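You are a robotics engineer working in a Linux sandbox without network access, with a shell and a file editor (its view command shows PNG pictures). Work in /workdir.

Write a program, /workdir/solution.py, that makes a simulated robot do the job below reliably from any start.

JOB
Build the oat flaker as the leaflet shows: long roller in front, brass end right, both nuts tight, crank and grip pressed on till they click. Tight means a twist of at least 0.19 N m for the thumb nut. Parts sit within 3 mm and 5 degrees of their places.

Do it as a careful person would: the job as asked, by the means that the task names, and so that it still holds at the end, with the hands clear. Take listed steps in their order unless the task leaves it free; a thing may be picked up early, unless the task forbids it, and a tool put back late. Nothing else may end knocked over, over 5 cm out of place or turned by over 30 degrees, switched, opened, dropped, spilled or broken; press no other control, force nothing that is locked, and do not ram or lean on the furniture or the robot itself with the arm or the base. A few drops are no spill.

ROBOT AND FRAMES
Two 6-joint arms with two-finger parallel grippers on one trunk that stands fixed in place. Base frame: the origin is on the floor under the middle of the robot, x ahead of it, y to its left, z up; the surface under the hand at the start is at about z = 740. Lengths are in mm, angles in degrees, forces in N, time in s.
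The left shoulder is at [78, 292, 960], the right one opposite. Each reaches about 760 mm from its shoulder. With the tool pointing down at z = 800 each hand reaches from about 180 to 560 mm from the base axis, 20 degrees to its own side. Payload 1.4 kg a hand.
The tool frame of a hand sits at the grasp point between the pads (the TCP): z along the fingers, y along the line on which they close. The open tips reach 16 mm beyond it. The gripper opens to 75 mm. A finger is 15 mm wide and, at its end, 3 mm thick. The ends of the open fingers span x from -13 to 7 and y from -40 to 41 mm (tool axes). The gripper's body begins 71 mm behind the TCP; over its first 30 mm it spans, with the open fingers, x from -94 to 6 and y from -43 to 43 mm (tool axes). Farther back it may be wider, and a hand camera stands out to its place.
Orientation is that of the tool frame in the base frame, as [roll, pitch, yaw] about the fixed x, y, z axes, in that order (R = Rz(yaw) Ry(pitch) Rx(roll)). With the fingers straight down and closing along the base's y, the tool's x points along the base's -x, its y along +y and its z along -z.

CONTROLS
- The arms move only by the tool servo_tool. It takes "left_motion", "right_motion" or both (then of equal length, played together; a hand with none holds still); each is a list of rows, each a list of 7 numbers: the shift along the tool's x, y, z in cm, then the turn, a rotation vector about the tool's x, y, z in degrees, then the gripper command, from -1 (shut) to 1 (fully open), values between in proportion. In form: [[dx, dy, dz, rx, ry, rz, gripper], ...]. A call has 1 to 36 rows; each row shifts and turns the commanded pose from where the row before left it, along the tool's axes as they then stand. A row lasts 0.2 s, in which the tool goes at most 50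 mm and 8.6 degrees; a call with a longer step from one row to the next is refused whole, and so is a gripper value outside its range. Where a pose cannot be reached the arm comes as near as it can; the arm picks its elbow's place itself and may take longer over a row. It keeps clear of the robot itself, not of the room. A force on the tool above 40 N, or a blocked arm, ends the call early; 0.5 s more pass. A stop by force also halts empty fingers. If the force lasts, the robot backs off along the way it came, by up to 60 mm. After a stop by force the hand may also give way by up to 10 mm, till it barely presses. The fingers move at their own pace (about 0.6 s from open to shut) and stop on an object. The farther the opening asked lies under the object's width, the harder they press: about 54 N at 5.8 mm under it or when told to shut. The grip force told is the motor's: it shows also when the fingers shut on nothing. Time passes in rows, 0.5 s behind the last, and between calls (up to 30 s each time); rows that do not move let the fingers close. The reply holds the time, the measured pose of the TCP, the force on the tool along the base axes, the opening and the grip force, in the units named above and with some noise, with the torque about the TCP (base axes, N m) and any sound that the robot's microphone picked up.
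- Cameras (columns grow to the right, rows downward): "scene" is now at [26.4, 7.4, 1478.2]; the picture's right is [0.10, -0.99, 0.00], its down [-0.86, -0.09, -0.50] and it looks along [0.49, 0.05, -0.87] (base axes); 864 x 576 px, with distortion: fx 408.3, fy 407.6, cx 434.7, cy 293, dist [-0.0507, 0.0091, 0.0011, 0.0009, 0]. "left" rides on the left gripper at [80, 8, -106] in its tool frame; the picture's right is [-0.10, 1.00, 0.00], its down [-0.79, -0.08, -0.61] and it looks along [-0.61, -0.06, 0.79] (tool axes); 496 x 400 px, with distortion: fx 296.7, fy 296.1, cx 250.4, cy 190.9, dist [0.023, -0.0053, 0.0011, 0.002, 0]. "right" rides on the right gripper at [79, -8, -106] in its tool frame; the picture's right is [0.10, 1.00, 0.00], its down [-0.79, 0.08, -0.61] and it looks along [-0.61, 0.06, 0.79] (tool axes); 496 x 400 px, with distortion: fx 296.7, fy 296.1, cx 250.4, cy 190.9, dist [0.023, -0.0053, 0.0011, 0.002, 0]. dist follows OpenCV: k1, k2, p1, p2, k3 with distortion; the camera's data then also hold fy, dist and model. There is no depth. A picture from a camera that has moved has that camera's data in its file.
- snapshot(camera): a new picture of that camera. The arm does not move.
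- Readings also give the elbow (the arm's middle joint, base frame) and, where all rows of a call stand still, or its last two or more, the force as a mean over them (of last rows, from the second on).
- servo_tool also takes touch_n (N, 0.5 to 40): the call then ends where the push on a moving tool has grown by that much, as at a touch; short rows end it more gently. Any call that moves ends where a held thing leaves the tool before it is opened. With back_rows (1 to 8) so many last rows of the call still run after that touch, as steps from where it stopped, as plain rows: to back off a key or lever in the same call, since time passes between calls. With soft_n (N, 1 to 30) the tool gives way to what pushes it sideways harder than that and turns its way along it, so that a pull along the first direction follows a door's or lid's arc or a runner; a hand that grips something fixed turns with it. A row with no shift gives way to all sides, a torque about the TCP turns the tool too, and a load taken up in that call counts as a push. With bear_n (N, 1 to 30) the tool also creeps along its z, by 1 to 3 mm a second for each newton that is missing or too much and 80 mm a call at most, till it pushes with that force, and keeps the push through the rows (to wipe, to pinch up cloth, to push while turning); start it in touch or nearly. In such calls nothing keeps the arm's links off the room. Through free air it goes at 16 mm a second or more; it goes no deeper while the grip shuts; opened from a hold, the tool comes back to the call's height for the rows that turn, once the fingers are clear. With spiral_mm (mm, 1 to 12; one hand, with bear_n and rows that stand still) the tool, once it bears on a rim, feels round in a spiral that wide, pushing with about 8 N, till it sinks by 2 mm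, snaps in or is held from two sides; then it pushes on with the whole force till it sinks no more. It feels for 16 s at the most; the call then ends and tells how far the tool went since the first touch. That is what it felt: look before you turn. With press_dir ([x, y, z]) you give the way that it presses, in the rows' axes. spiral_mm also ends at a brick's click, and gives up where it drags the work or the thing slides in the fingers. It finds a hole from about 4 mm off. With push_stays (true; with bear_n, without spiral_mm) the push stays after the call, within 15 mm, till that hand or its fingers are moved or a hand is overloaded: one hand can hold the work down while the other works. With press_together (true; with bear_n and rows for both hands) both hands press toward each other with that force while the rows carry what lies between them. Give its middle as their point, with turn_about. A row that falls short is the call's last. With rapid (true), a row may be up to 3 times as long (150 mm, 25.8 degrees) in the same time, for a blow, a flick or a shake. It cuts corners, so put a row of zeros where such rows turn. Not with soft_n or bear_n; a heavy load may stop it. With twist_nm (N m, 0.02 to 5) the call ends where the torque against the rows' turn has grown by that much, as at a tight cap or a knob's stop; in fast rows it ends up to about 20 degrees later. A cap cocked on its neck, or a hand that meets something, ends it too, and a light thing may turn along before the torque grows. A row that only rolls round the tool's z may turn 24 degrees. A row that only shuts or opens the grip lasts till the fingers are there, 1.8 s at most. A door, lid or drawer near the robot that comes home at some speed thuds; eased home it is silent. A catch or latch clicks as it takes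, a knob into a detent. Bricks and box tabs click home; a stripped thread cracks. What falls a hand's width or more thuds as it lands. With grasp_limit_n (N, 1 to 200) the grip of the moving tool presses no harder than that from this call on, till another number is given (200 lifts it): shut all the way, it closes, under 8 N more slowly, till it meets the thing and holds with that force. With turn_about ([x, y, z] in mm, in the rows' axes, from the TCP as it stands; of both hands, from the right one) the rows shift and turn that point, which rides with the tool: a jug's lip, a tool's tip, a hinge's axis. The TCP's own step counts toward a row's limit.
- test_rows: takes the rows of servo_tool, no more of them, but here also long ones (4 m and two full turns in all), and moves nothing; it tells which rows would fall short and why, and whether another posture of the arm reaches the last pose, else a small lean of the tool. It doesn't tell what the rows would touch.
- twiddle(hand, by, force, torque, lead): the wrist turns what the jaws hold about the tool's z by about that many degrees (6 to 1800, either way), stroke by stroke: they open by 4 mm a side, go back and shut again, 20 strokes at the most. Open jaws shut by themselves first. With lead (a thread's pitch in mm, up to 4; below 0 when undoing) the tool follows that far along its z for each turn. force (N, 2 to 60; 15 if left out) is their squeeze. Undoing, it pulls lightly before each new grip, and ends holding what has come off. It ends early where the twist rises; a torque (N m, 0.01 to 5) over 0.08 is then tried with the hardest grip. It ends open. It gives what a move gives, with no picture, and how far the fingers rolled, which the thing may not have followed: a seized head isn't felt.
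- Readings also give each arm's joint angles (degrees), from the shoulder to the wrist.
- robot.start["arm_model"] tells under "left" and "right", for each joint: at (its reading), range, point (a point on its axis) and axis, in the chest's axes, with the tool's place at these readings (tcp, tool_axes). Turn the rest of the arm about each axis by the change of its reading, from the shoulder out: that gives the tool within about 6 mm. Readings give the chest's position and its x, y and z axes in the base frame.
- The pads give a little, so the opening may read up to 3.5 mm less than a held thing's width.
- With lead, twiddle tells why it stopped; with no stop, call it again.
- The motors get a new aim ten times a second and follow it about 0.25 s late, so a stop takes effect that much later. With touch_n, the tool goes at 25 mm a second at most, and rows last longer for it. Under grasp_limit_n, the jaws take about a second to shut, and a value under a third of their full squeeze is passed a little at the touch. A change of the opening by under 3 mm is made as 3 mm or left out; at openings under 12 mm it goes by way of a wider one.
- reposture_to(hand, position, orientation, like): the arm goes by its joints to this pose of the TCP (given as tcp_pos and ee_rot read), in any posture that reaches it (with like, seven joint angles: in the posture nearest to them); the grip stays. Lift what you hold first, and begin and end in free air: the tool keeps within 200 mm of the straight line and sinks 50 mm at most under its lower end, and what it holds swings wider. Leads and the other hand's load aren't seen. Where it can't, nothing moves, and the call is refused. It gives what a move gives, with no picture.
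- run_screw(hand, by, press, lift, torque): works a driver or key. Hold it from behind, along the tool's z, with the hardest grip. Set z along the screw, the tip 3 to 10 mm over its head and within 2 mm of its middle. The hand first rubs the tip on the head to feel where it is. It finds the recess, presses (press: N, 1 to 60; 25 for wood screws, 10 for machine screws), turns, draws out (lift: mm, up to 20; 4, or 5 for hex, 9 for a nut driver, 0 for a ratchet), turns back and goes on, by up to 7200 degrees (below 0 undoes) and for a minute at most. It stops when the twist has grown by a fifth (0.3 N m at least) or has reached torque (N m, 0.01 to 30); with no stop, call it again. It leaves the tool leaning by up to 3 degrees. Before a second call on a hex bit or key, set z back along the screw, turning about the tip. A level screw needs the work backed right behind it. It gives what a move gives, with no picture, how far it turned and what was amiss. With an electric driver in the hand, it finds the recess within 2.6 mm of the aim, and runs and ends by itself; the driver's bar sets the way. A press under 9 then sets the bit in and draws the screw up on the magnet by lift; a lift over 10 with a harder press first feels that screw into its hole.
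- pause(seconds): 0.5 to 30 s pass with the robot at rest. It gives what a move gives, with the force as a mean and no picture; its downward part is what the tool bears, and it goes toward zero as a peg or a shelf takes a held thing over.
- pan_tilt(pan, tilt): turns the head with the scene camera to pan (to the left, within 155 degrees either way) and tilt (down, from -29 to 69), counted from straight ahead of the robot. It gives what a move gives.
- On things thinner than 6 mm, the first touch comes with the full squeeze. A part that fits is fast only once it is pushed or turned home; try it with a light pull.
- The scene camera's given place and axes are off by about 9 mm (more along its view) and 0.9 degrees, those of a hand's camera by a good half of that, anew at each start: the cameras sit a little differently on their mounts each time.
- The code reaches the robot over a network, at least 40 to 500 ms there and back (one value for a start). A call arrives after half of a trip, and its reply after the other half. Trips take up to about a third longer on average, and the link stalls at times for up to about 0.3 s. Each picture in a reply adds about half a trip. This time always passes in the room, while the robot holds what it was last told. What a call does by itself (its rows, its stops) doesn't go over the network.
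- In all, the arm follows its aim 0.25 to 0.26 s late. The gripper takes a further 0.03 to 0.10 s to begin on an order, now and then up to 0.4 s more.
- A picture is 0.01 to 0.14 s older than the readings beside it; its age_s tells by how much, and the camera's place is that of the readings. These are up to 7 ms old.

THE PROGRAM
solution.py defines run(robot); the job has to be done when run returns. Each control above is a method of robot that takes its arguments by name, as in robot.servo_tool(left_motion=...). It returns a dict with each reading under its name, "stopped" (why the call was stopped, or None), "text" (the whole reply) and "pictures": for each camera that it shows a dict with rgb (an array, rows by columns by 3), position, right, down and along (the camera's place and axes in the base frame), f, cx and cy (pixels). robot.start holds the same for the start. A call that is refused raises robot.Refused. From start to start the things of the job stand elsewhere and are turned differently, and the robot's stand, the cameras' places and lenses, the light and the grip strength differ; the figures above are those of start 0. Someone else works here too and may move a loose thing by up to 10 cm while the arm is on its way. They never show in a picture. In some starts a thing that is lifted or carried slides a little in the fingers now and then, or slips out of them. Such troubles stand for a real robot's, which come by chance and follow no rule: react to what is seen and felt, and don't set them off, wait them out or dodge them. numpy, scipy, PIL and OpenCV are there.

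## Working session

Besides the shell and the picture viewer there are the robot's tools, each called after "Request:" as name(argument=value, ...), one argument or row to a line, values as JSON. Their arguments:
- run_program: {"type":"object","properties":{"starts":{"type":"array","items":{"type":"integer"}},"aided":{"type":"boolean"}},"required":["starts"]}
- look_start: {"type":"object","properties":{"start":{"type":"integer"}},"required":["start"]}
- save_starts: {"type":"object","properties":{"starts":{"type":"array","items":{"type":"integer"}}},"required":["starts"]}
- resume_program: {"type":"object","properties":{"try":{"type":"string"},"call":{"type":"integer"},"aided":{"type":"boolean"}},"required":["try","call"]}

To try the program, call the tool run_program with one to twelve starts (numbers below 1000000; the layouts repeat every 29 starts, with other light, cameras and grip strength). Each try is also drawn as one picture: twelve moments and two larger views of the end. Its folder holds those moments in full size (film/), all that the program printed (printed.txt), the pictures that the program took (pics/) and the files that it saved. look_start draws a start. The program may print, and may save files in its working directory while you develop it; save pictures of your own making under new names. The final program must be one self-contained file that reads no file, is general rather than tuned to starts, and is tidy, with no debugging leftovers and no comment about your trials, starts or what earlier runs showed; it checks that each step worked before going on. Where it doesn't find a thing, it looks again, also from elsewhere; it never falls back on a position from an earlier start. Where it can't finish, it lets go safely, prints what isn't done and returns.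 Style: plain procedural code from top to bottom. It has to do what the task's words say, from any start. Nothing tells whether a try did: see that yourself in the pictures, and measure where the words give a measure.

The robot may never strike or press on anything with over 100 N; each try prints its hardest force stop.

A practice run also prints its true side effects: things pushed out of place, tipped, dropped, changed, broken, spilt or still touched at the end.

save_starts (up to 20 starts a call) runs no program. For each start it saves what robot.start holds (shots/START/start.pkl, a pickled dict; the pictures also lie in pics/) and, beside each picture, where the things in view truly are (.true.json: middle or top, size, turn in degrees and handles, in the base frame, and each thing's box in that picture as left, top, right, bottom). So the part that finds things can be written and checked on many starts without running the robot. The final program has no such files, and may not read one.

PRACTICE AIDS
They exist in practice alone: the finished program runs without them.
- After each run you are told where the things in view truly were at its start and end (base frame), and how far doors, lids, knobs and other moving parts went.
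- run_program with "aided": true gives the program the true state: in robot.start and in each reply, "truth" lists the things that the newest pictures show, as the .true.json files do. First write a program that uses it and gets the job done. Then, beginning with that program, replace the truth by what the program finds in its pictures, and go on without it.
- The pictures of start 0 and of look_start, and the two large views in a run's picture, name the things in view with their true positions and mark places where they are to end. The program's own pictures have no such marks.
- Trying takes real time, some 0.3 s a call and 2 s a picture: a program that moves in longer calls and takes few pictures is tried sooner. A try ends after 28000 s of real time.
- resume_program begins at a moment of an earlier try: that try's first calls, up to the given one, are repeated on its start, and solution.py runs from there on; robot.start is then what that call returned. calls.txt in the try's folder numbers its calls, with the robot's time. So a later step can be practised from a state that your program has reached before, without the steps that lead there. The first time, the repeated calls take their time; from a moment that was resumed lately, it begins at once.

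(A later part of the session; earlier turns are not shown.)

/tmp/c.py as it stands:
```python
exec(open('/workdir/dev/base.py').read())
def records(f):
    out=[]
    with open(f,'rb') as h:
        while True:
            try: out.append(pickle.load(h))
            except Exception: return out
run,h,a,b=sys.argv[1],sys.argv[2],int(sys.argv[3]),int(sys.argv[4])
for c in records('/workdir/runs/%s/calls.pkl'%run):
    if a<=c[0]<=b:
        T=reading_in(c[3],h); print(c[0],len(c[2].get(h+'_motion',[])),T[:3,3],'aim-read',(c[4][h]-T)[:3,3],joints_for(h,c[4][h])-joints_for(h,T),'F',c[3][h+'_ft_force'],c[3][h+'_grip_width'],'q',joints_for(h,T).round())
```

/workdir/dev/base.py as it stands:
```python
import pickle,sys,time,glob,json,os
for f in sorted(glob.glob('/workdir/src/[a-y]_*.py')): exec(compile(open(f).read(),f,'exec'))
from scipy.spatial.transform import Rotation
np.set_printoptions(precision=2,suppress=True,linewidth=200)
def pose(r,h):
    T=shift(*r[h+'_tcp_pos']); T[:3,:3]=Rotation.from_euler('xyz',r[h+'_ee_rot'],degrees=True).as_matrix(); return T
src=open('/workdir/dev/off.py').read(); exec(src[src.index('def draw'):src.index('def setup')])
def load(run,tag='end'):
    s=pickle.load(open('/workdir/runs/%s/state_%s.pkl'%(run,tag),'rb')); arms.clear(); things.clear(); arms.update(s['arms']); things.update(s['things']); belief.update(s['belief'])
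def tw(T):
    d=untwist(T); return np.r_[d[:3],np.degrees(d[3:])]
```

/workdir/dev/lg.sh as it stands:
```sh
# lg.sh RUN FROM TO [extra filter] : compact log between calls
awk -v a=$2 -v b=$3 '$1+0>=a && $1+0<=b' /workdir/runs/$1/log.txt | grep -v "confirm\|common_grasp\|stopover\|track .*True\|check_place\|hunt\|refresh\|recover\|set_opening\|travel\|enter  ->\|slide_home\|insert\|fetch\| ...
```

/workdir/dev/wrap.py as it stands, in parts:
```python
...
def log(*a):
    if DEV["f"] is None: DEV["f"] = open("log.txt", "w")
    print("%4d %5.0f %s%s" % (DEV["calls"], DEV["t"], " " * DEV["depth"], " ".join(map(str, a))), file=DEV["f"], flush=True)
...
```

View /tmp/m1.png

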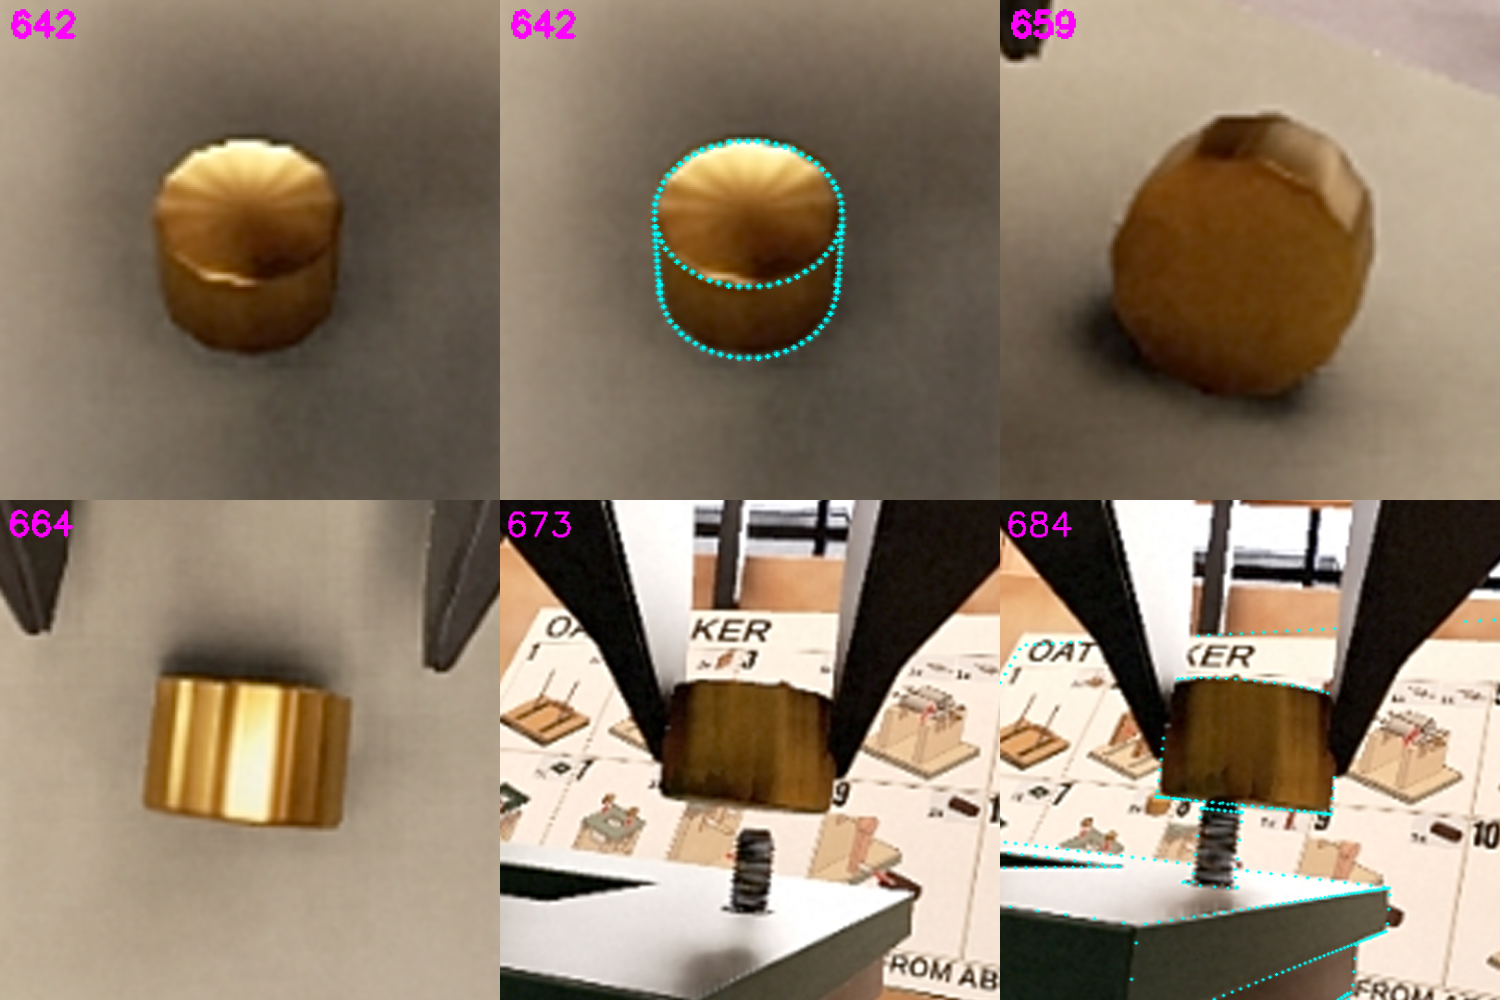

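View /tmp/m.png

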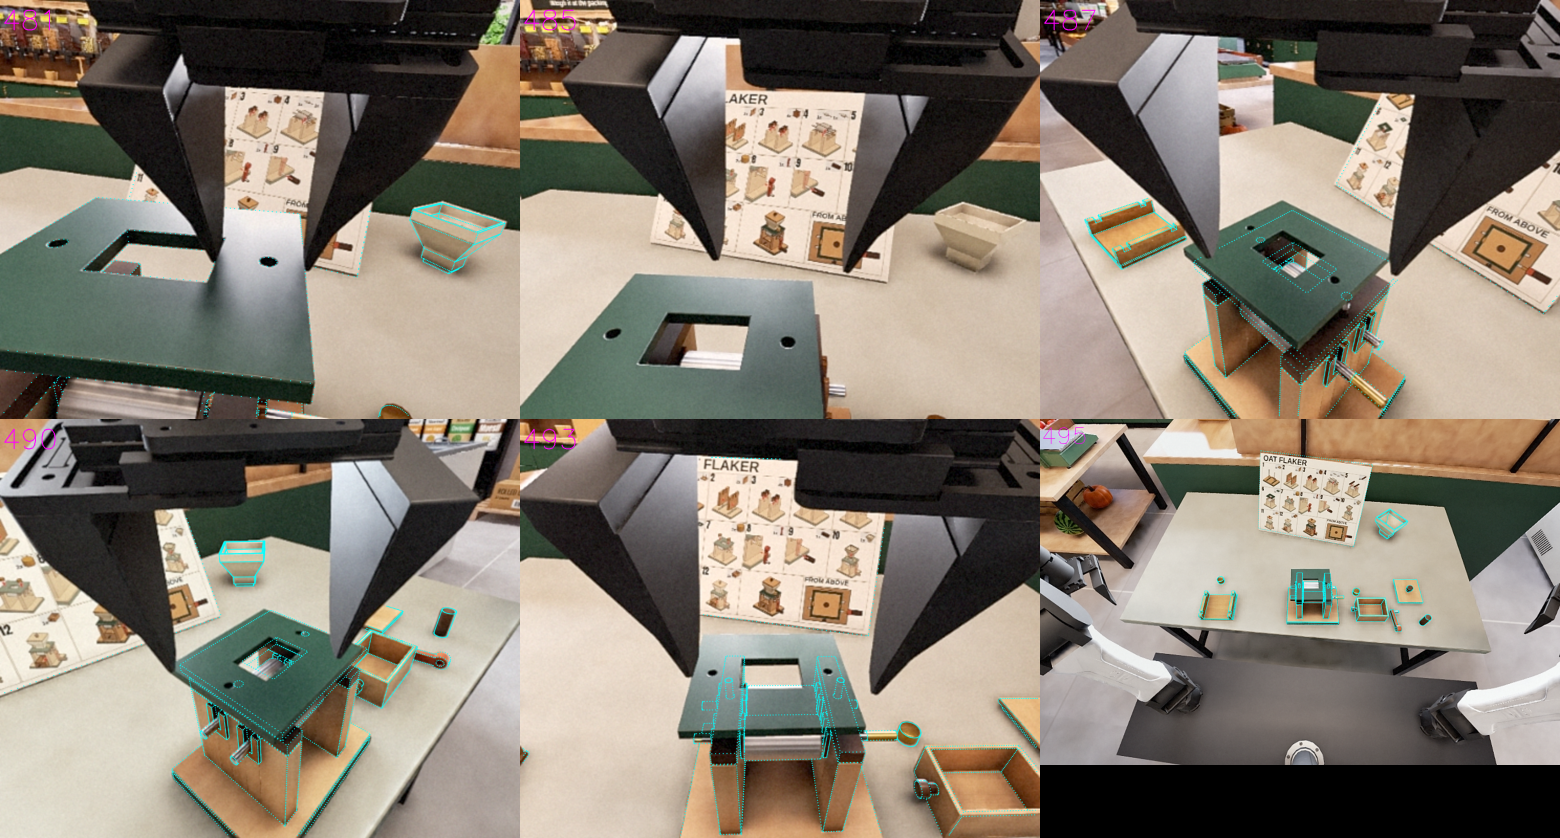

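```bash
cd /workdir && export OMP_NUM_THREADS=1 OPENBLAS_NUM_THREADS=1; W=170 bash dev/lg.sh 023_start69 685 790 | grep -v "is_in_place\|look_at *$" | head -60; W=170 bash dev/lg.sh 023_start69 899 912 | head -20; grep -h "left the tool" runs/02[123]_*/log.txt | grep CALL | wc -l
```

```text
 685 1805 ==== STEP 14 crank
 685 1805 clear {..} [406. 51. 741.] crank
 685 1805 move_aside (box)
 685 1805 take box [right g1080 open20 cost0.3 way[0. 0. 45.]] [0. 0. 25.]
 685 1805 reach_for box [right g1080 open20 cost0.3 way[0. 0. 45.]] [33. 5. 35.]
 694 1825 set_down box [right g1080 open20 cost0.5 way[-0. -0. 45.]]
 702 1844 move_aside True (4s)
 702 1844 move_aside (grip)
 702 1844 take grip [right g182 open37 cost0.3 way[-12. -0. 43.]] [0. 0. 25.]
 702 1844 reach_for grip [right g182 open37 cost0.3 way[-12. -0. 43.]] [24. 0. -13.]
 710 1862 set_down grip [right g182 open37 cost0.5 way[-10. 6. 43.]]
 717 1877 move_aside True (4s)
 717 1877 clear 2 (8s)
 717 1877 slip_on crank long [86. 0. 0.] 12
 717 1877 move_aside (crank) ([left g955 open38 cost0.3 way[-10. 12. 42.]],[right g830 open38 cost0.3 way[-2. -23. 39.]],[left g840 open38 cost0.3 way[-22. 2. 39.]],[righ
 717 1877 take crank [right g452 open26 cost0.4 way[-1. 2. 45.]] [0. 0. 25.]
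 717 1877 reach_for crank [right g452 open26 cost0.4 way[-1. 2. 45.]] [5. 13. -24.]
 723 1893 MISHAP the fingers missed the crank
 727 1900 ==== STEP 14 crank
 727 1900 clear {..} [406. 51. 741.] crank
 727 1900 clear 0 
 727 1900 slip_on crank long [86. 0. 0.] 12
 727 1900 move_aside (crank) ([left g955 open38 cost0.3 way[-10. 12. 42.]],[right g830 open38 cost0.3 way[-2. -23. 39.]],[left g840 open38 cost0.3 way[-22. 2. 39.]],[righ
 727 1900 take crank [right g452 open26 cost0.4 way[-2. 2. 45.]] [0. 0. 25.]
 727 1900 reach_for crank [right g452 open26 cost0.4 way[-2. 2. 45.]] [5. 13. -24.]
 734 1918 MISHAP the fingers missed the crank
 738 1925 ==== STEP 14 crank
 738 1925 clear {..} [406. 51. 741.] crank
 738 1925 clear 0 
 738 1925 slip_on crank long [86. 0. 0.] 12
 738 1925 move_aside (crank) ([left g955 open38 cost0.3 way[-10. 12. 42.]],[right g830 open38 cost0.3 way[-2. -23. 39.]],[left g840 open38 cost0.3 way[-22. 2. 39.]],[righ
 738 1925 take crank [right g452 open26 cost0.4 way[-2. 1. 45.]] [0. 0. 25.]
 738 1925 reach_for crank [right g452 open26 cost0.4 way[-2. 1. 45.]] [5. 13. -24.]
 744 1939 MISHAP the fingers missed the crank
 748 1946 ==== STEP 14 crank
 748 1946 clear {..} [406. 51. 741.] crank
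 748 1946 clear 0 
 748 1946 slip_on crank long [86. 0. 0.] 12
 748 1946 move_aside (crank) ([left g955 open38 cost0.3 way[-10. 12. 42.]],[right g830 open38 cost0.3 way[-2. -23. 39.]],[left g840 open38 cost0.3 way[-22. 2. 39.]],[righ
 748 1946 take crank [right g452 open26 cost0.4 way[-2. 1. 45.]] [0. 0. 25.]
 748 1946 reach_for crank [right g452 open26 cost0.4 way[-2. 1. 45.]] [5. 13. -24.]
 755 1964 MISHAP the fingers missed the crank
 759 1971 ==== STEP 14 crank
 759 1971 clear {..} [406. 51. 741.] crank
 759 1971 clear 0 
 759 1971 slip_on crank long [86. 0. 0.] 12
 759 1971 move_aside (crank) ([left g955 open38 cost0.3 way[-10. 12. 42.]],[right g830 open38 cost0.3 way[-2. -23. 39.]],[left g840 open38 cost0.3 way[-22. 2. 39.]],[righ
 759 1971 take crank [right g452 open26 cost0.4 way[-2. 1. 45.]] [0. 0. 25.]
 759 1971 reach_for crank [right g452 open26 cost0.4 way[-2. 1. 45.]] [5. 13. -24.]
 765 1985 MISHAP the fingers missed the crank
 769 1992 ==== STEP 14 crank
 769 1992 clear {..} [406. 51. 741.] crank
 769 1992 clear 0 
 769 1992 slip_on crank long [86. 0. 0.] 12
 769 1992 move_aside (crank) ([left g955 open38 cost0.3 way[-10. 12. 42.]],[right g830 open38 cost0.3 way[-2. -23. 39.]],[left g840 open38 cost0.3 way[-22. 2. 39.]],[righ
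 769 1992 take crank [right g452 open26 cost0.5 way[-2. 1. 45.]] [0. 0. 25.]
 769 1992 reach_for crank [right g452 open26 cost0.5 way[-2. 1. 45.]] [5. 13. -24.]
 778 2012 set_down crank [right g452 open26 cost1.1 way[-0. -2. 45.]]
 786 2032 move_aside True (2s)
 786 2032 take crank [right g267 open26 cost0.4 way[0. 10. 44.]] [0. 0. 25.]
 899 2288 ==== STEP 16 hopper
 899 2288 take hopper [right g351 open19 cost0.4 way[-23. -0. 39.]] [0. 0. 25.]
 899 2288 reach_for hopper [right g351 open19 cost0.4 way[-23. -0. 39.]] [46. -5. 85.]
 900 2293 is_in_place right hopper
 901 2293 is_in_place True 
 903 2300 is_in_place right hopper
 904 2300 track hopper False m0.41/q0.43/L2265/s4 m0.43/q0.43/L2265/s2 moved [0. 0. 0. 0. 0. 0.]
 904 2300 search hopper [625. -276. 784.] 130 
 904 2300 look_at right [625. -276. 784.] 300
 906 2304 look_at 
 906 2304 search hopper [625. -276. 784.] 150 
 906 2304 is_in_place False 
 906 2304 MISHAP the hopper was not where it had been seen
 909 2310 search hopper [625. -276. 784.] 135 
 909 2310 search hopper (8s)
 909 2310 look_at right [625. -276. 740.] 300 0
 911 2324 look_at 
 911 2324 search hopper [625. -276. 740.] 200 0.5 (4s)
 911 2324 search hopper [406. 50. 815.] 95 0.6 137.9 
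 912 2332 look_at left [406. 50. 740.] 300 0
11
```

```bash
cd /workdir && cat > dev/slips.py <<'EOF'
import glob,sys,re
for f in sorted(glob.glob('/workdir/runs/%s_*/log.txt'%sys.argv[1])):
    L=open(f).read().split('\n'); out=[]; name=None; ctx=None
    for l in L:
        w=l.split()
        if len(w)<3: continue
        if w[2]=='take': name=w[3]; ctx='take'
        if w[2]=='set_opening' and w[4]=='0': t0=float(w[1])
        if w[2] in('insert','set_down','slide_in','hand_over'): ctx=w[2]
        if w[2]=='travel' and ctx in('insert','set_down'): ctx+='+near'
        if w[2]=='CALL' and 'left the tool' in l: out.append('%s:%s/%s/%.0fs'%(w[0],name,ctx,float(w[1])-t0))
    print(f.split('/')[-2],' '.join(out))
EOF
python3 dev/slips.py "02[0123]" | awk 'NF>1'; grep -h BORE runs/02[23]_*/log.txt -B1 | grep -v "^--" | awk '/search/{n=$4} /BORE/{print n,$5,$7,$9,$10,$11}' | sort | tr '\n' ';'
```

```text
020_start0 467:deck/insert/4s 536:nut/take/5s 732:nut/take/1s
020_start12 433:keeper/set_down+near/9s
020_start20 509:nut/take/4s 539:nut/take/67s
020_start22 44:nut/take/1s 336:bearing/insert/5s
021_start26 60:nut/set_down/4s
022_start33 1394:grip/insert/6s 1542:box/slide_in/234s
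022_start45 1092:box/slide_in/127s
022_start47 524:lid/set_down/3s
023_start62 40:nut/take/1s 199:bearing/insert/4s
023_start65 482:deck/insert+near/13s 1159:nut/set_down/31s 1275:nut/set_down/37s 4585:lid/set_down/4s
grip 0.0 -0.011334419 [-120.6 14.7 194.1];grip 0.0 -0.084754944 [-127.6 -16.2 185.8];grip 0.0 0.16 [-120. 31.1 -181.8];grip 0.0 0.18 [-120. -12.4 187.3];grip 0.0 0.24 [-123.3 -20.5 192.2];grip 0.0 0.43211317 [-115.6 33.3 -187.2];grip 0.0 0.5438776 [-123.1 -63. 182.1];grip 0.0 1.09 [-153. -19.4 233.9];grip 0.0 1.13 [-116.7 -17.7 187.;grip 47.0 -0.0023622513 [ 209.9 -145.1;grip 47.0 -0.029689789 [211.9 -8.1 152.3];grip 47.0 -0.09545326 [216.1 124.8 82.2];grip 47.0 0.0043740273 [ 210. -144.5;grip 47.0 0.10078907 [ 161.8 -0.1;grip 47.0 0.10687113 [ 172.4 -17.4;grip 47.0 0.44158792 [108.2 20.3 219.6];grip 47.0 0.80 [ 203.9 -137.9;grip 47.0 0.90 [124.1 101.8 183.7];grip 47.0 0.91 [ 163.6 -61.9;grip 47.0 0.94 [ 208.9 -141.7;grip 47.0 0.97 [216.5 14.8 133.6];grip 47.0 1.01 [223.4 -25. 151.5];grip 47.0 1.09 [ 210.3 -120.9;grip 47.0 1.09 [206.1 57.4 128.4];grip 47.0 1.22 [216.3 -23.9 141.4];nut 16.0 0.13 [-151.3 -53.6 226.9];nut 16.0 0.21 [-114.2 -88.5 188.1];nut 16.0 0.61 [-133.1 14.8 182.5];nut 16.0 0.78 [-57.8 122.4 182.3];nut 16.0 0.90 [-125.3 -51.9 185.6];
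```

```bash
cd /workdir && export OMP_NUM_THREADS=1 OPENBLAS_NUM_THREADS=1; python3 dev/mo.py 4 390 69:719:crank:70 69:721:crank:80 69:721:crank:80:raw 69:743:crank:80 69:901:hopper:130 69:904:hopper:200 69:904:hopper:200:raw 69:906:hopper:110:raw; cp /tmp/m.png /tmp/m1.png; grep -h -B2 "BORE end 16" runs/023_*/log.txt | grep -c BORE;  for f in runs/02[23]_*/log.txt; do grep -H "BORE end 16" $f | cut -c1-100; done; python3 /tmp/c.py 023_start69 right 720 724; awk '$1>=717 && $1<=727' runs/023_start69/log.txt | cut -c1-200
```

```text
5
runs/023_start62/log.txt: 483  1100   BORE end 16.0 ratio 0.90 eye [-125.3  -51.9  185.6]
runs/023_start62/log.txt: 615  1445   BORE end 16.0 ratio 0.78 eye [-57.8 122.4 182.3]
runs/023_start65/log.txt:1248  2554   BORE end 16.0 ratio 0.21 eye [-114.2  -88.5  188.1]
runs/023_start65/log.txt:1365  2777   BORE end 16.0 ratio 0.13 eye [-151.3  -53.6  226.9]
runs/023_start85/log.txt: 642  1611   BORE end 16.0 ratio 0.61 eye [-133.1   14.8  182.5]
720 14 [ 281.6 -352.1  785.9] aim-read [-1.98 -0.12 -2.33] [ 0.13  0.45  0.16 -0.18  0.47  0.1 ] F [0.2, 0.0, 0.3] 25.5 q [-21.  14. 125.  39.  -0.  40.]
722 14 [ 282.8 -352.5  760.1] aim-read [-2.14 -0.18 -1.71] [ 0.11  0.4   0.03  0.05  0.45 -0.09] F [0.2, -0.2, -0.8] 25.5 q [-21.  20. 126.  32.  -1.  40.]
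723 3 [ 283.7 -352.8  760.1] aim-read [-3.04  0.12 -1.71] [ 0.15  0.29  0.2   0.05  0.53 -0.05] F [-0.5, 0.3, -0.5] 15.0 q [-21.  20. 126.  32.  -1.  40.]
724 3 [ 283.9 -352.6  760.4] aim-read [-3.24 -0.08 -2.01] [ 0.04  0.4   0.17  0.05  0.47 -0.06] F [-0.1, 0.5, 0.4] 25.8 q [-21.  20. 126.  32.  -1.  40.]
 717  1877     confirm hopper:0.53
 717  1877     track grip True m0.53/q0.70/L293/s1 m0.53/q0.70/L293/s0 moved [-0.6  1.1 -0.1  0.   0.1  0.1]
 717  1877    is_in_place  -> True  
 717  1877  move_aside  -> True  (4s)
 717  1877 clear  -> 2  (8s)
 717  1877 slip_on crank long [86.  0.  0.] 12
 717  1877  fetch crank [382. -31. 840.] [ -3. -34.  -0.]
 717  1877   common_grasp {..} {..} ->   
 717  1877   move_aside (crank) ([left g955 open38 cost0.3 way[-10.  12.  42.]],[right g830 open38 cost0.3 way[ -2. -23.  39.]],[left g840 open38 cost0.3 way[-22.   2.  39.]],[right g266 open20 cost0.
 717  1877    common_grasp {..} {..} -> ([right g452 open26 cost0.4 way[-1.  2. 45.]],[right g452 open26 cost1.1 way[-0. -2. 45.]])  
 717  1877    stopover crank {..} ([left g955 open38 cost0.3 way[-10.  12.  42.]],[right g830 open38 cost0.3 way[ -2. -23.  39.]],[left g840 open38 cost0.3 way[-22.   2.  39.]],[right g266 open20 cost
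 717  1877    take crank [right g452 open26 cost0.4 way[-1.  2. 45.]] [ 0.  0. 25.]
 717  1877     reach_for crank [right g452 open26 cost0.4 way[-1.  2. 45.]] [  5.  13. -24.]
 718  1883      travel right [ 285. -352.  808.] 25.6 ->   
 718  1883      is_in_place right crank
 719  1883       confirm lid:0.49
 719  1883       track crank True m0.65/q0.67/L657/s4 m0.66/q0.66/L656/s2 moved [ 1.  -0.4  1.   0.1  0.4  0.4]
 719  1883      is_in_place  -> True  
 720  1888      is_in_place right crank
 721  1888       confirm lid:0.43
 721  1888       track crank True m0.59/q0.60/L723/s4 m0.60/q0.60/L723/s2 moved [ 0.6 -0.2 -0.7  0.1 -0.1  0.2]
 721  1888      is_in_place  -> True  
 723  1893     set_opening right 0 ->   
 723  1893 MISHAP the fingers missed the crank
 723  1893 recover 
 724  1895  set_opening right 25.6 ->   
 725  1897 refresh 
 726  1900  travel right [ 220. -520. 1010.] None ->   
 727  1900  hunt 
 727  1900 ==== STEP 14 crank
 727  1900 clear {..} [406.  51. 741.] crank
 727  1900 clear  -> 0  
 727  1900 slip_on crank long [86.  0.  0.] 12
 727  1900  fetch crank [382. -31. 840.] [ -3. -34.  -0.]
 727  1900   common_grasp {..} {..} ->   
 727  1900   move_aside (crank) ([left g955 open38 cost0.3 way[-10.  12.  42.]],[right g830 open38 cost0.3 way[ -2. -23.  39.]],[left g840 open38 cost0.3 way[-22.   2.  39.]],[right g266 open20 cost0.
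 727  1900    common_grasp {..} {..} -> ([right g452 open26 cost0.4 way[-2.  2. 45.]],[right g452 open26 cost1.1 way[-0. -2. 45.]])  
 727  1900    stopover crank {..} ([left g955 open38 cost0.3 way[-10.  12.  42.]],[right g830 open38 cost0.3 way[ -2. -23.  39.]],[left g840 open38 cost0.3 way[-22.   2.  39.]],[right g266 open20 cost
 727  1900    take crank [right g452 open26 cost0.4 way[-2.  2. 45.]] [ 0.  0. 25.]
 727  1900     reach_for crank [right g452 open26 cost0.4 way[-2.  2. 45.]] [  5.  13. -24.]Traceback (most recent call last):
  File "/workdir/dev/mo.py", line 13, in <module>
    k,T,_=r['things'][a[1].replace('_',' ')]; c=pixels(v,apply(T,PARTS[k]['mid']))*3; half=int(a[2])*3 if len(a)>2 else 300
          ~~~~~~~~~~~^^^^^^^^^^^^^^^^^^^^^^^
KeyError: 'hopper'
```

View /tmp/m1.png

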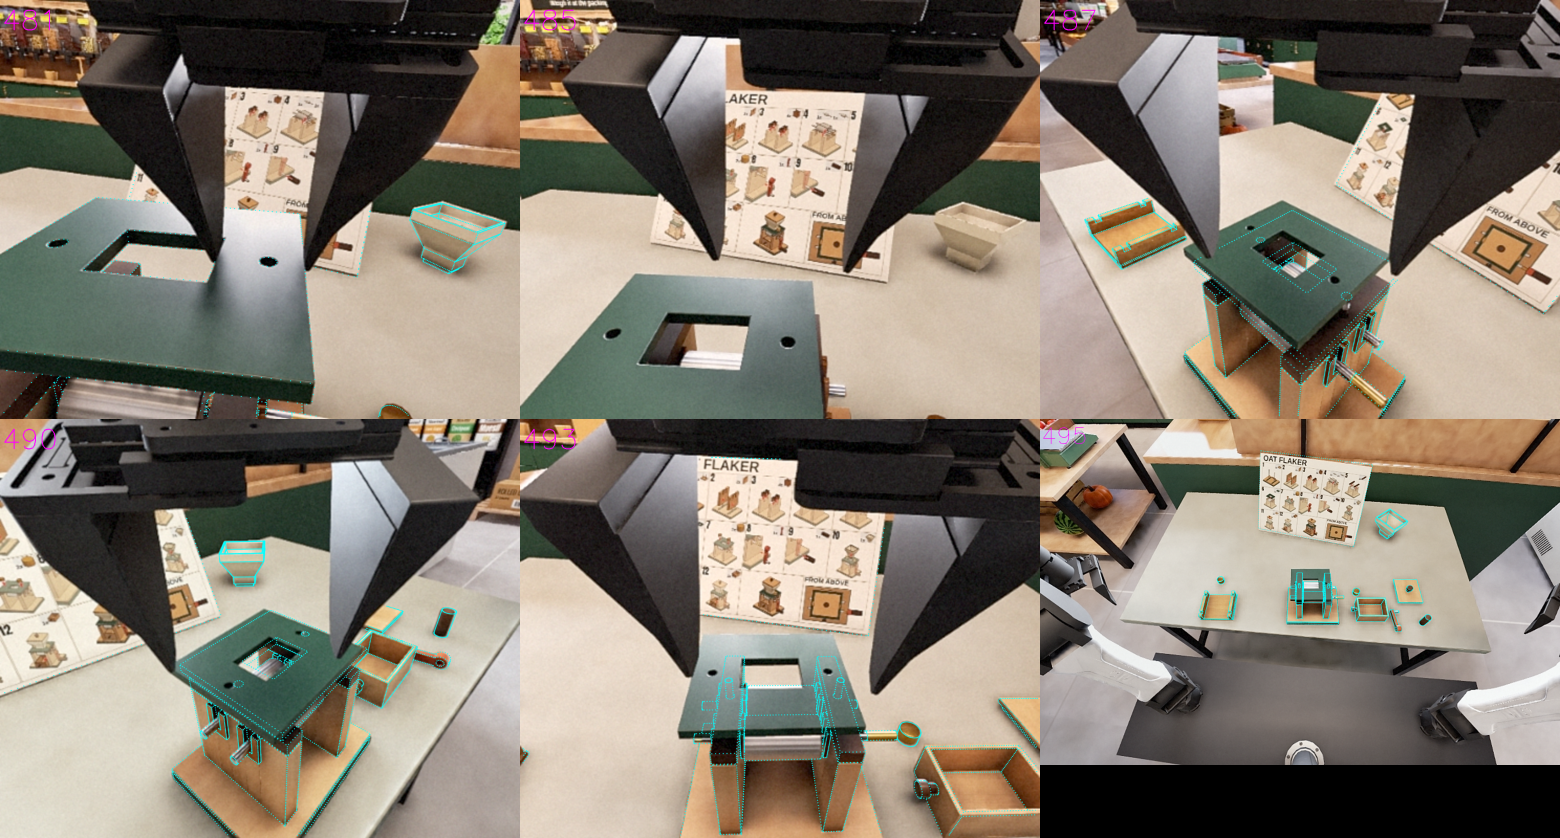

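```bash
cd /workdir && export OMP_NUM_THREADS=1 OPENBLAS_NUM_THREADS=1; python3 dev/mo.py 4 390 69:719:crank:70 69:721:crank:80 69:721:crank:80:raw 69:743:crank:80 69:901:hopper:130 69:904:hopper:200 69:904:hopper:200:raw 69:906 && cp /tmp/m.png /tmp/m1.png; python3 dev/mo.py 5 310 62:483:nut_1:35:raw 62:615:nut_2:35:raw 65:1248:nut_1:35:raw 65:1365:nut_1:35:raw 85:642:nut_2:35:raw; grep -h -B1 "BORE end 16" runs/023_start6[25]/log.txt | cut -c1-90
```

```text
 483  1100   search nut 2 [412. 473. 748.] 35 -> q0.82 c0.81 m0.82  
 483  1100   BORE end 16.0 ratio 0.90 eye [-125.3  -51.9  185.6]
--
 615  1445   search nut 1 [ 371. -453.  748.] 35 -> q0.80 c0.83 m0.80  
 615  1445   BORE end 16.0 ratio 0.78 eye [-57.8 122.4 182.3]
--
1248  2554   search nut 2 [428. 493. 752.] 35 -> q0.80 c0.77 m0.80  
1248  2554   BORE end 16.0 ratio 0.21 eye [-114.2  -88.5  188.1]
--
1365  2777   search nut 1 [ 496. -187.  748.] 35 -> q0.74 c0.62 m0.69  
1365  2777   BORE end 16.0 ratio 0.13 eye [-151.3  -53.6  226.9]Traceback (most recent call last):
  File "/workdir/dev/mo.py", line 16, in <module>
    cv2.putText(im,'%s:%d'%(run.split('start')[1],r['call']),(5,im.shape[0]//14),0,im.shape[0]/450,(255,0,255),1+im.shape[0]//400); ims.append(im)
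    ~~~~~~~~~~~^^^^^^^^^^^^^^^^^^^^^^^^^^^^^^^^^^^^^^^^^^^^^^^^^^^^^^^^^^^^^^^^^^^^^^^^^^^^^^^^^^^^^^^^^^^^^^^^^^^^^^^^^^^^^^^^^^^
cv2.error: OpenCV(4.12.0) :-1: error: (-5:Bad argument) in function 'putText'
> Overload resolution failed:
>  - Layout of the output array img is incompatible with cv::Mat
>  - Expected Ptr<cv::UMat> for argument 'img'
```

View /tmp/m1.png

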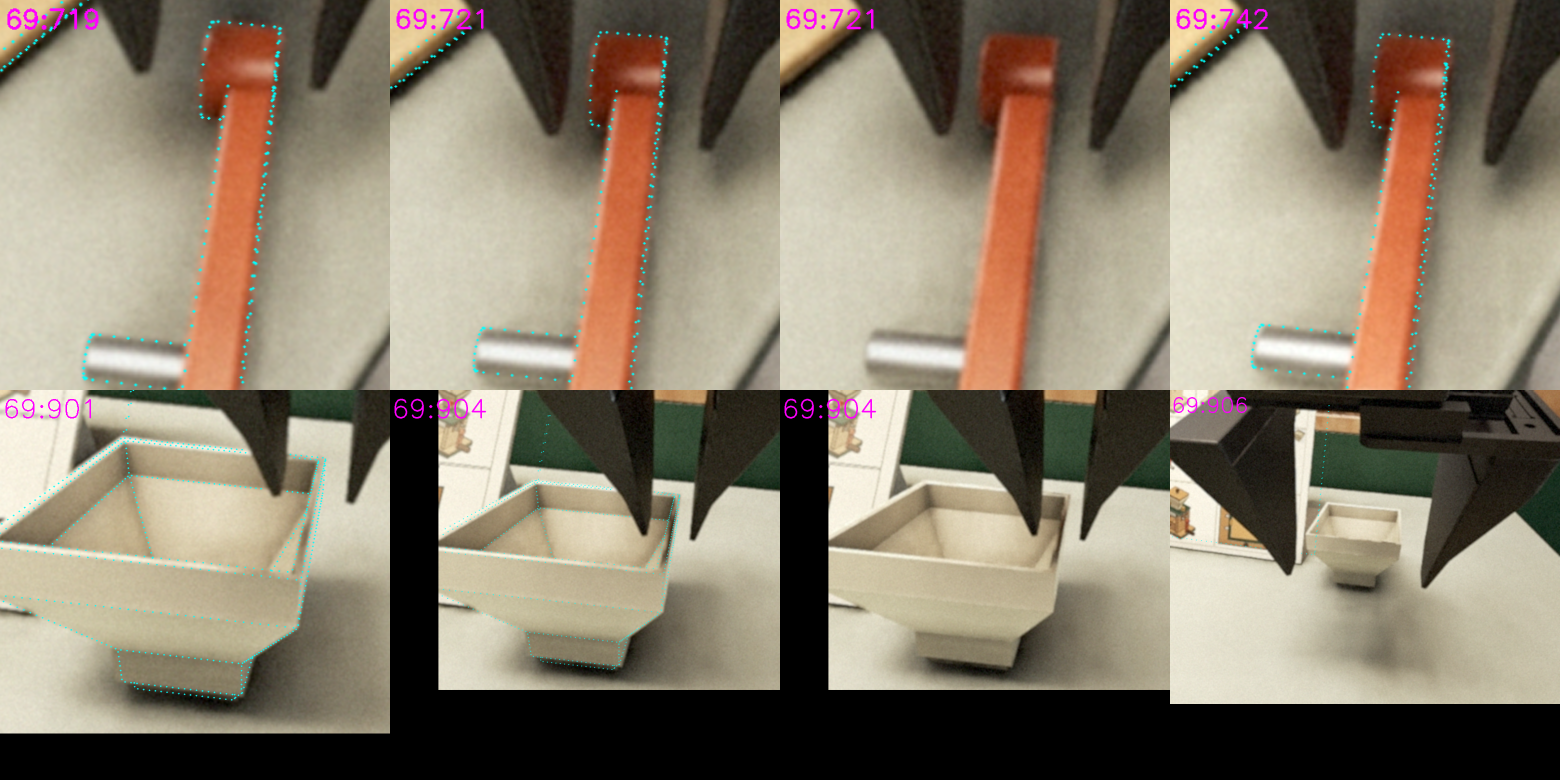

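View /tmp/m.png

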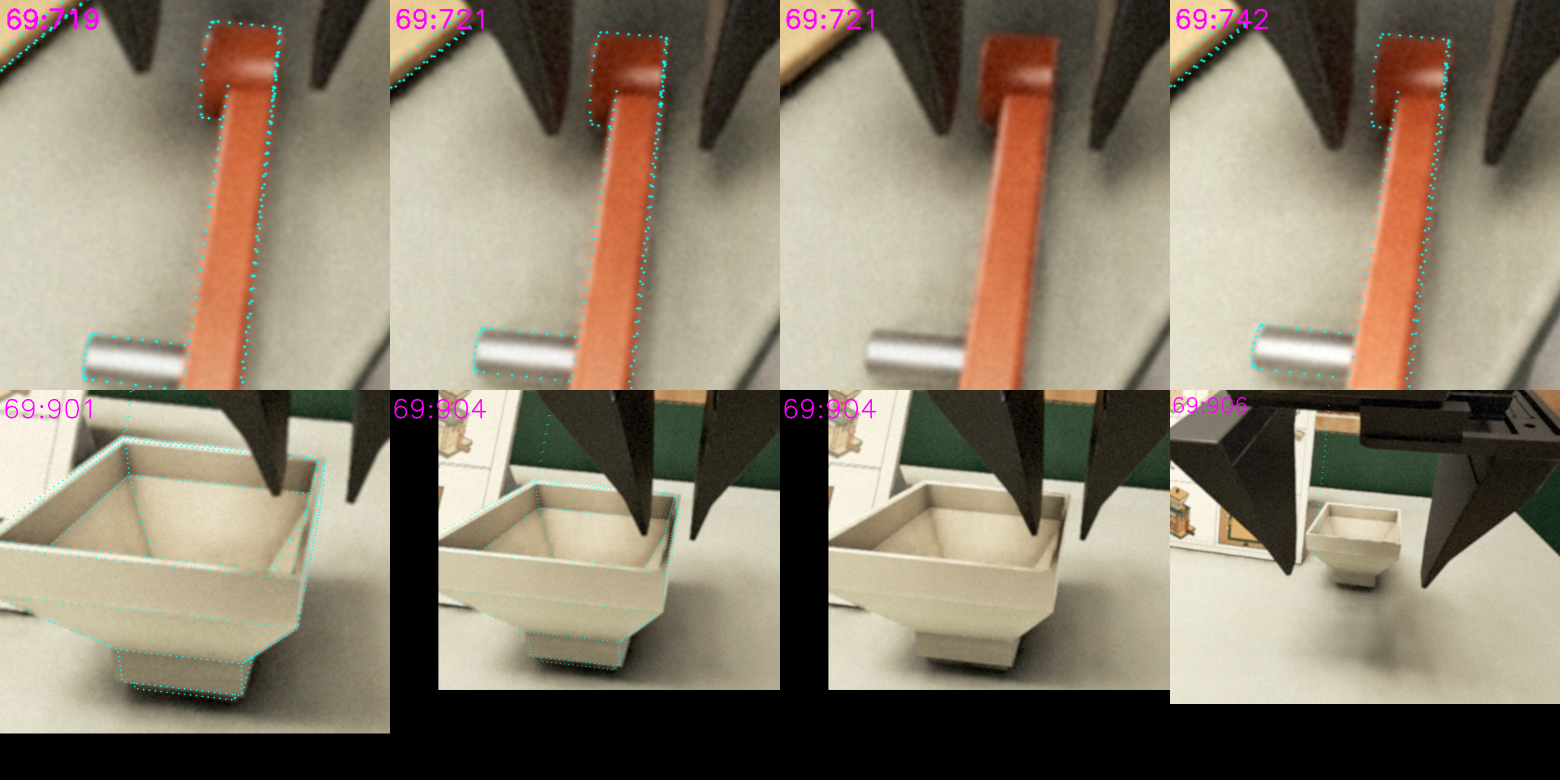

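```bash
cd /workdir && export OMP_NUM_THREADS=1 OPENBLAS_NUM_THREADS=1; python3 dev/mo.py 5 310 62:483:nut_2:35:raw 62:615:nut_1:35:raw 65:1248:nut_2:35:raw 65:1365:nut_1:35:raw 85:642:nut_2:35:raw; cat src/b_model.py; for a in "61 770 800" "61 815 836" ; do set -- $a; echo == $a; W=150 bash dev/lg.sh 023_start$1 $2 $3 "is_in_place\|look_at *$\|slide_on *$" | tail -22; done
```

```text
# Each material's colours beside the table's: a tolerance and a line of (log R/G, log B/G, log G) from lit to shaded.
PALETTE = dict(paper=(0.12, (-0.05, 0.1, 0.35), (0.05, -0.05, -0.1), (0.1, -0.1, -1.0)),
               cream=(0.06, (0.02, -0.04, 0.15), (0.08, -0.14, -0.3), (0.12, -0.17, -1.2)),
               steel=(0.09, (-0.06, 0.14, 0.25), (0.03, -0.02, -0.6), (0.2, -0.2, -1.1)),
               wood=(0.1, (0.11, -0.23, 0.12), (0.33, -0.38, -0.65), (0.6, -0.7, -1.6), (0.6, -0.4, -2.3)),
               green=(0.13, (-0.2, -0.1, -0.45), (-0.42, -0.2, -1.0), (-0.15, -0.15, -2.2)),
               bronze=(0.19, (0.3, -0.3, -0.6), (0.5, -0.55, -1.0), (0.62, -1.05, -1.3), (0.85, -0.6, -2.1), (0.6, 0.0, -2.8)),
               brass=(0.13, (0.08, -0.33, 0.05), (0.3, -0.7, -0.7), (0.42, -1.1, -1.2), (0.4, -0.7, -1.9)),
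               brown=(0.13, (0.2, -0.08, -0.7), (0.4, -0.27, -1.1), (0.4, -0.22, -1.8), (0.2, 0.0, -2.6)),
               red=(0.16, (0.42, -0.12, -0.25), (0.8, -0.35, -0.8), (1.1, -0.55, -1.5), (1.1, -0.2, -2.4)))


def model(solids, holes=(), step=2.5):
    """A shape with the edges that show in pictures and coloured points on its faces.

    An edge row holds: point, direction, the normals of both faces, whether it is a facet of a round face, length.
    """
    shape = hull_of(solids, 3.0)
    rows = []
    for s in solids:
        for a, b, first, second, smooth in s["edges"]:
            a, b = s["points"][a], s["points"][b]
            length = np.linalg.norm(b - a)
            n = max(1, round(length / step))
            rows += [[*(a + (b - a) * (k + 0.5) / n), *(b - a) / length, *first, *second, smooth, length / n] for k in range(n)]
    rows = np.array(rows)
    angle = (np.arange(24)[:, None] + 0.5) * np.pi / 12
    around = rows[:, None, :3] + 0.2 * (np.cos(angle) * rows[:, None, 6:9] + np.sin(angle) * np.cross(rows[:, 3:6], rows[:, 6:9])[:, None])
    deep = depth(shape["planes"], around.reshape(-1, 3))
    inside = (deep.min(0) < 0).reshape(-1, 24)
    colours = np.array([s["colour"] for s in solids])[deep.argmin(0)].reshape(-1, 24)
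    mixed = np.array([len(set(c[i])) > 1 for c, i in zip(colours, inside)])
    rows = rows[~inside.all(1) & ((inside.sum(1) != 12) | mixed | (rows[:, 12] > 0))]
    rows = rows[np.sort(np.unique(np.round(rows[:, :3] * 2), axis=0, return_index=True)[1])]
    for axis, centre, radius, at in holes:
        P = ring(axis, centre, radius, at, 12)
        along = (np.roll(P, -1, 0) - np.roll(P, 1, 0)) / radius
        rows = np.vstack([rows, np.c_[P, along, np.zeros((12, 7)), np.full(12, radius / 2)]])
    corners = np.vstack([s["faces"][0] for s in solids])
    normals = np.vstack([s["faces"][1] for s in solids])
    paint = np.concatenate([[list(PALETTE).index(s["colour"])] * len(s["faces"][1]) for s in solids])
    area = np.linalg.norm(np.cross(corners[:, 1] - corners[:, 0], corners[:, 2] - corners[:, 0]), axis=1) / 2
    picks = np.searchsorted(np.cumsum(area), (np.arange(900) + 0.5) / 900 * area.sum())
    P = np.einsum("ni,nik->nk", np.random.default_rng(0).dirichlet(np.ones(3), 900), corners[picks])
    outer = depth(shape["planes"], P + 0.3 * normals[picks]).min(0) > 0
    return dict(shape, edge=rows, skin=P[outer], normals=normals[picks][outer], paint=paint[picks][outer], patch=area.sum() / 900,
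                sights={})
== 61 770 800
 789 2103 lead 10*20 3.5 1.8 0.0 2 off [-1.9 -0.5 1.5] rot [0.1 2.3 0.2] F [6. 3. -1.] 
 790 2105 slide_on True off [-0.7 -0.4 1.1] rot [0.1 2.1 -0.1] F [2. 0. -2.] 
 790 2105 slide_in off [-0.7 -0.4 1.1] rot [0.1 2.1 -0.1] F [2. 0. -2.] 
 792 2108 CALL servo_tool {} | right joints allow a turn about the tool's z of: [90.0, -150.0] heard: thud
 792 2108 find_swing 
 792 2108 look_at right [411. -85. 816.] 240 35
 794 2111 look_at 
 794 2111 find_among crank long ([85. 0. 0.],[85. 0. 0.],[85. 0. 0.],[85. 0. 0.]) 2..0 False 
 794 2111 look_at right [411. -86. 816.] 280 10
 796 2115 look_at 
 796 2115 find_among crank long ([85. 0. 0.],[85. 0. 0.],[85. 0. 0.],[85. 0. 0.]) 2..0 False 
 796 2115 look_at right [411. -86. 816.] 240 60
 798 2119 look_at 
 798 2119 find_among crank long ([85. 0. 0.],[85. 0. 0.],[85. 0. 0.],[85. 0. 0.]) 2..0 False 
 798 2119 MISHAP the crank is not to be seen on its shaft
 800 2125 search crank [397. -82. 811.] 135 q0.79 c0.92 m0.79 
 800 2125 ==== STEP 14 crank
 800 2125 clear {..} [409. 19. 741.] crank
 800 2125 clear 0 
 800 2125 slip_on crank long [86. 0. 0.] 12
 800 2125 examine crank
 800 2125 look_at right [369. -136. 754.] 215.8 -0.0
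== 61 815 836
 824 2182 lead 16..7 off [7.3 -0.5 0.2] rot [-0. -0.1 0.2] F [-1. -1. -1.] 
 825 2186 lead 6..-2 off [-0.7 0.3 -0.4] rot [-0.3 0.1 -0.2] F [-1. -2. 1.] 
 826 2187 slide_on True off [-0.2 0.5 -0.3] rot [-0.3 0.1 -0.3] F [1. -0. 1.] 
 826 2187 slide_in off [-0.2 0.5 -0.3] rot [-0.3 0.1 -0.3] F [1. -0. 1.] (3s)
 828 2190 find_swing 
 828 2190 look_at right [410. -85. 816.] 240 35
 830 2197 look_at 
 830 2197 find_among crank long ([86. 0. 0.],[86. 0. 0.],[86. 0. 0.],[86. 0. 0.]) 2..0 False 
 830 2197 look_at right [410. -85. 816.] 280 10
 832 2200 look_at 
 832 2200 find_among crank long ([86. 0. 0.],[86. 0. 0.],[86. 0. 0.],[86. 0. 0.]) 2..0 False 
 832 2200 look_at right [410. -85. 816.] 240 60
 834 2204 look_at 
 834 2204 find_among crank long ([86. 0. 0.],[86. 0. 0.],[86. 0. 0.],[86. 0. 0.]) 2..0 False 
 834 2204 MISHAP the crank is not to be seen on its shaft
 836 2211 search crank [382. -84. 815.] 135 q0.82 c0.88 m0.82 
 836 2211 ==== STEP 14 crank
 836 2211 clear {..} [408. 19. 741.] crank
 836 2211 clear 0 
 836 2211 slip_on crank long [86. 0. 0.] 12
 836 2211 examine crank
 836 2211 look_at right [484. -142. 754.] 215.8 -0.0
```

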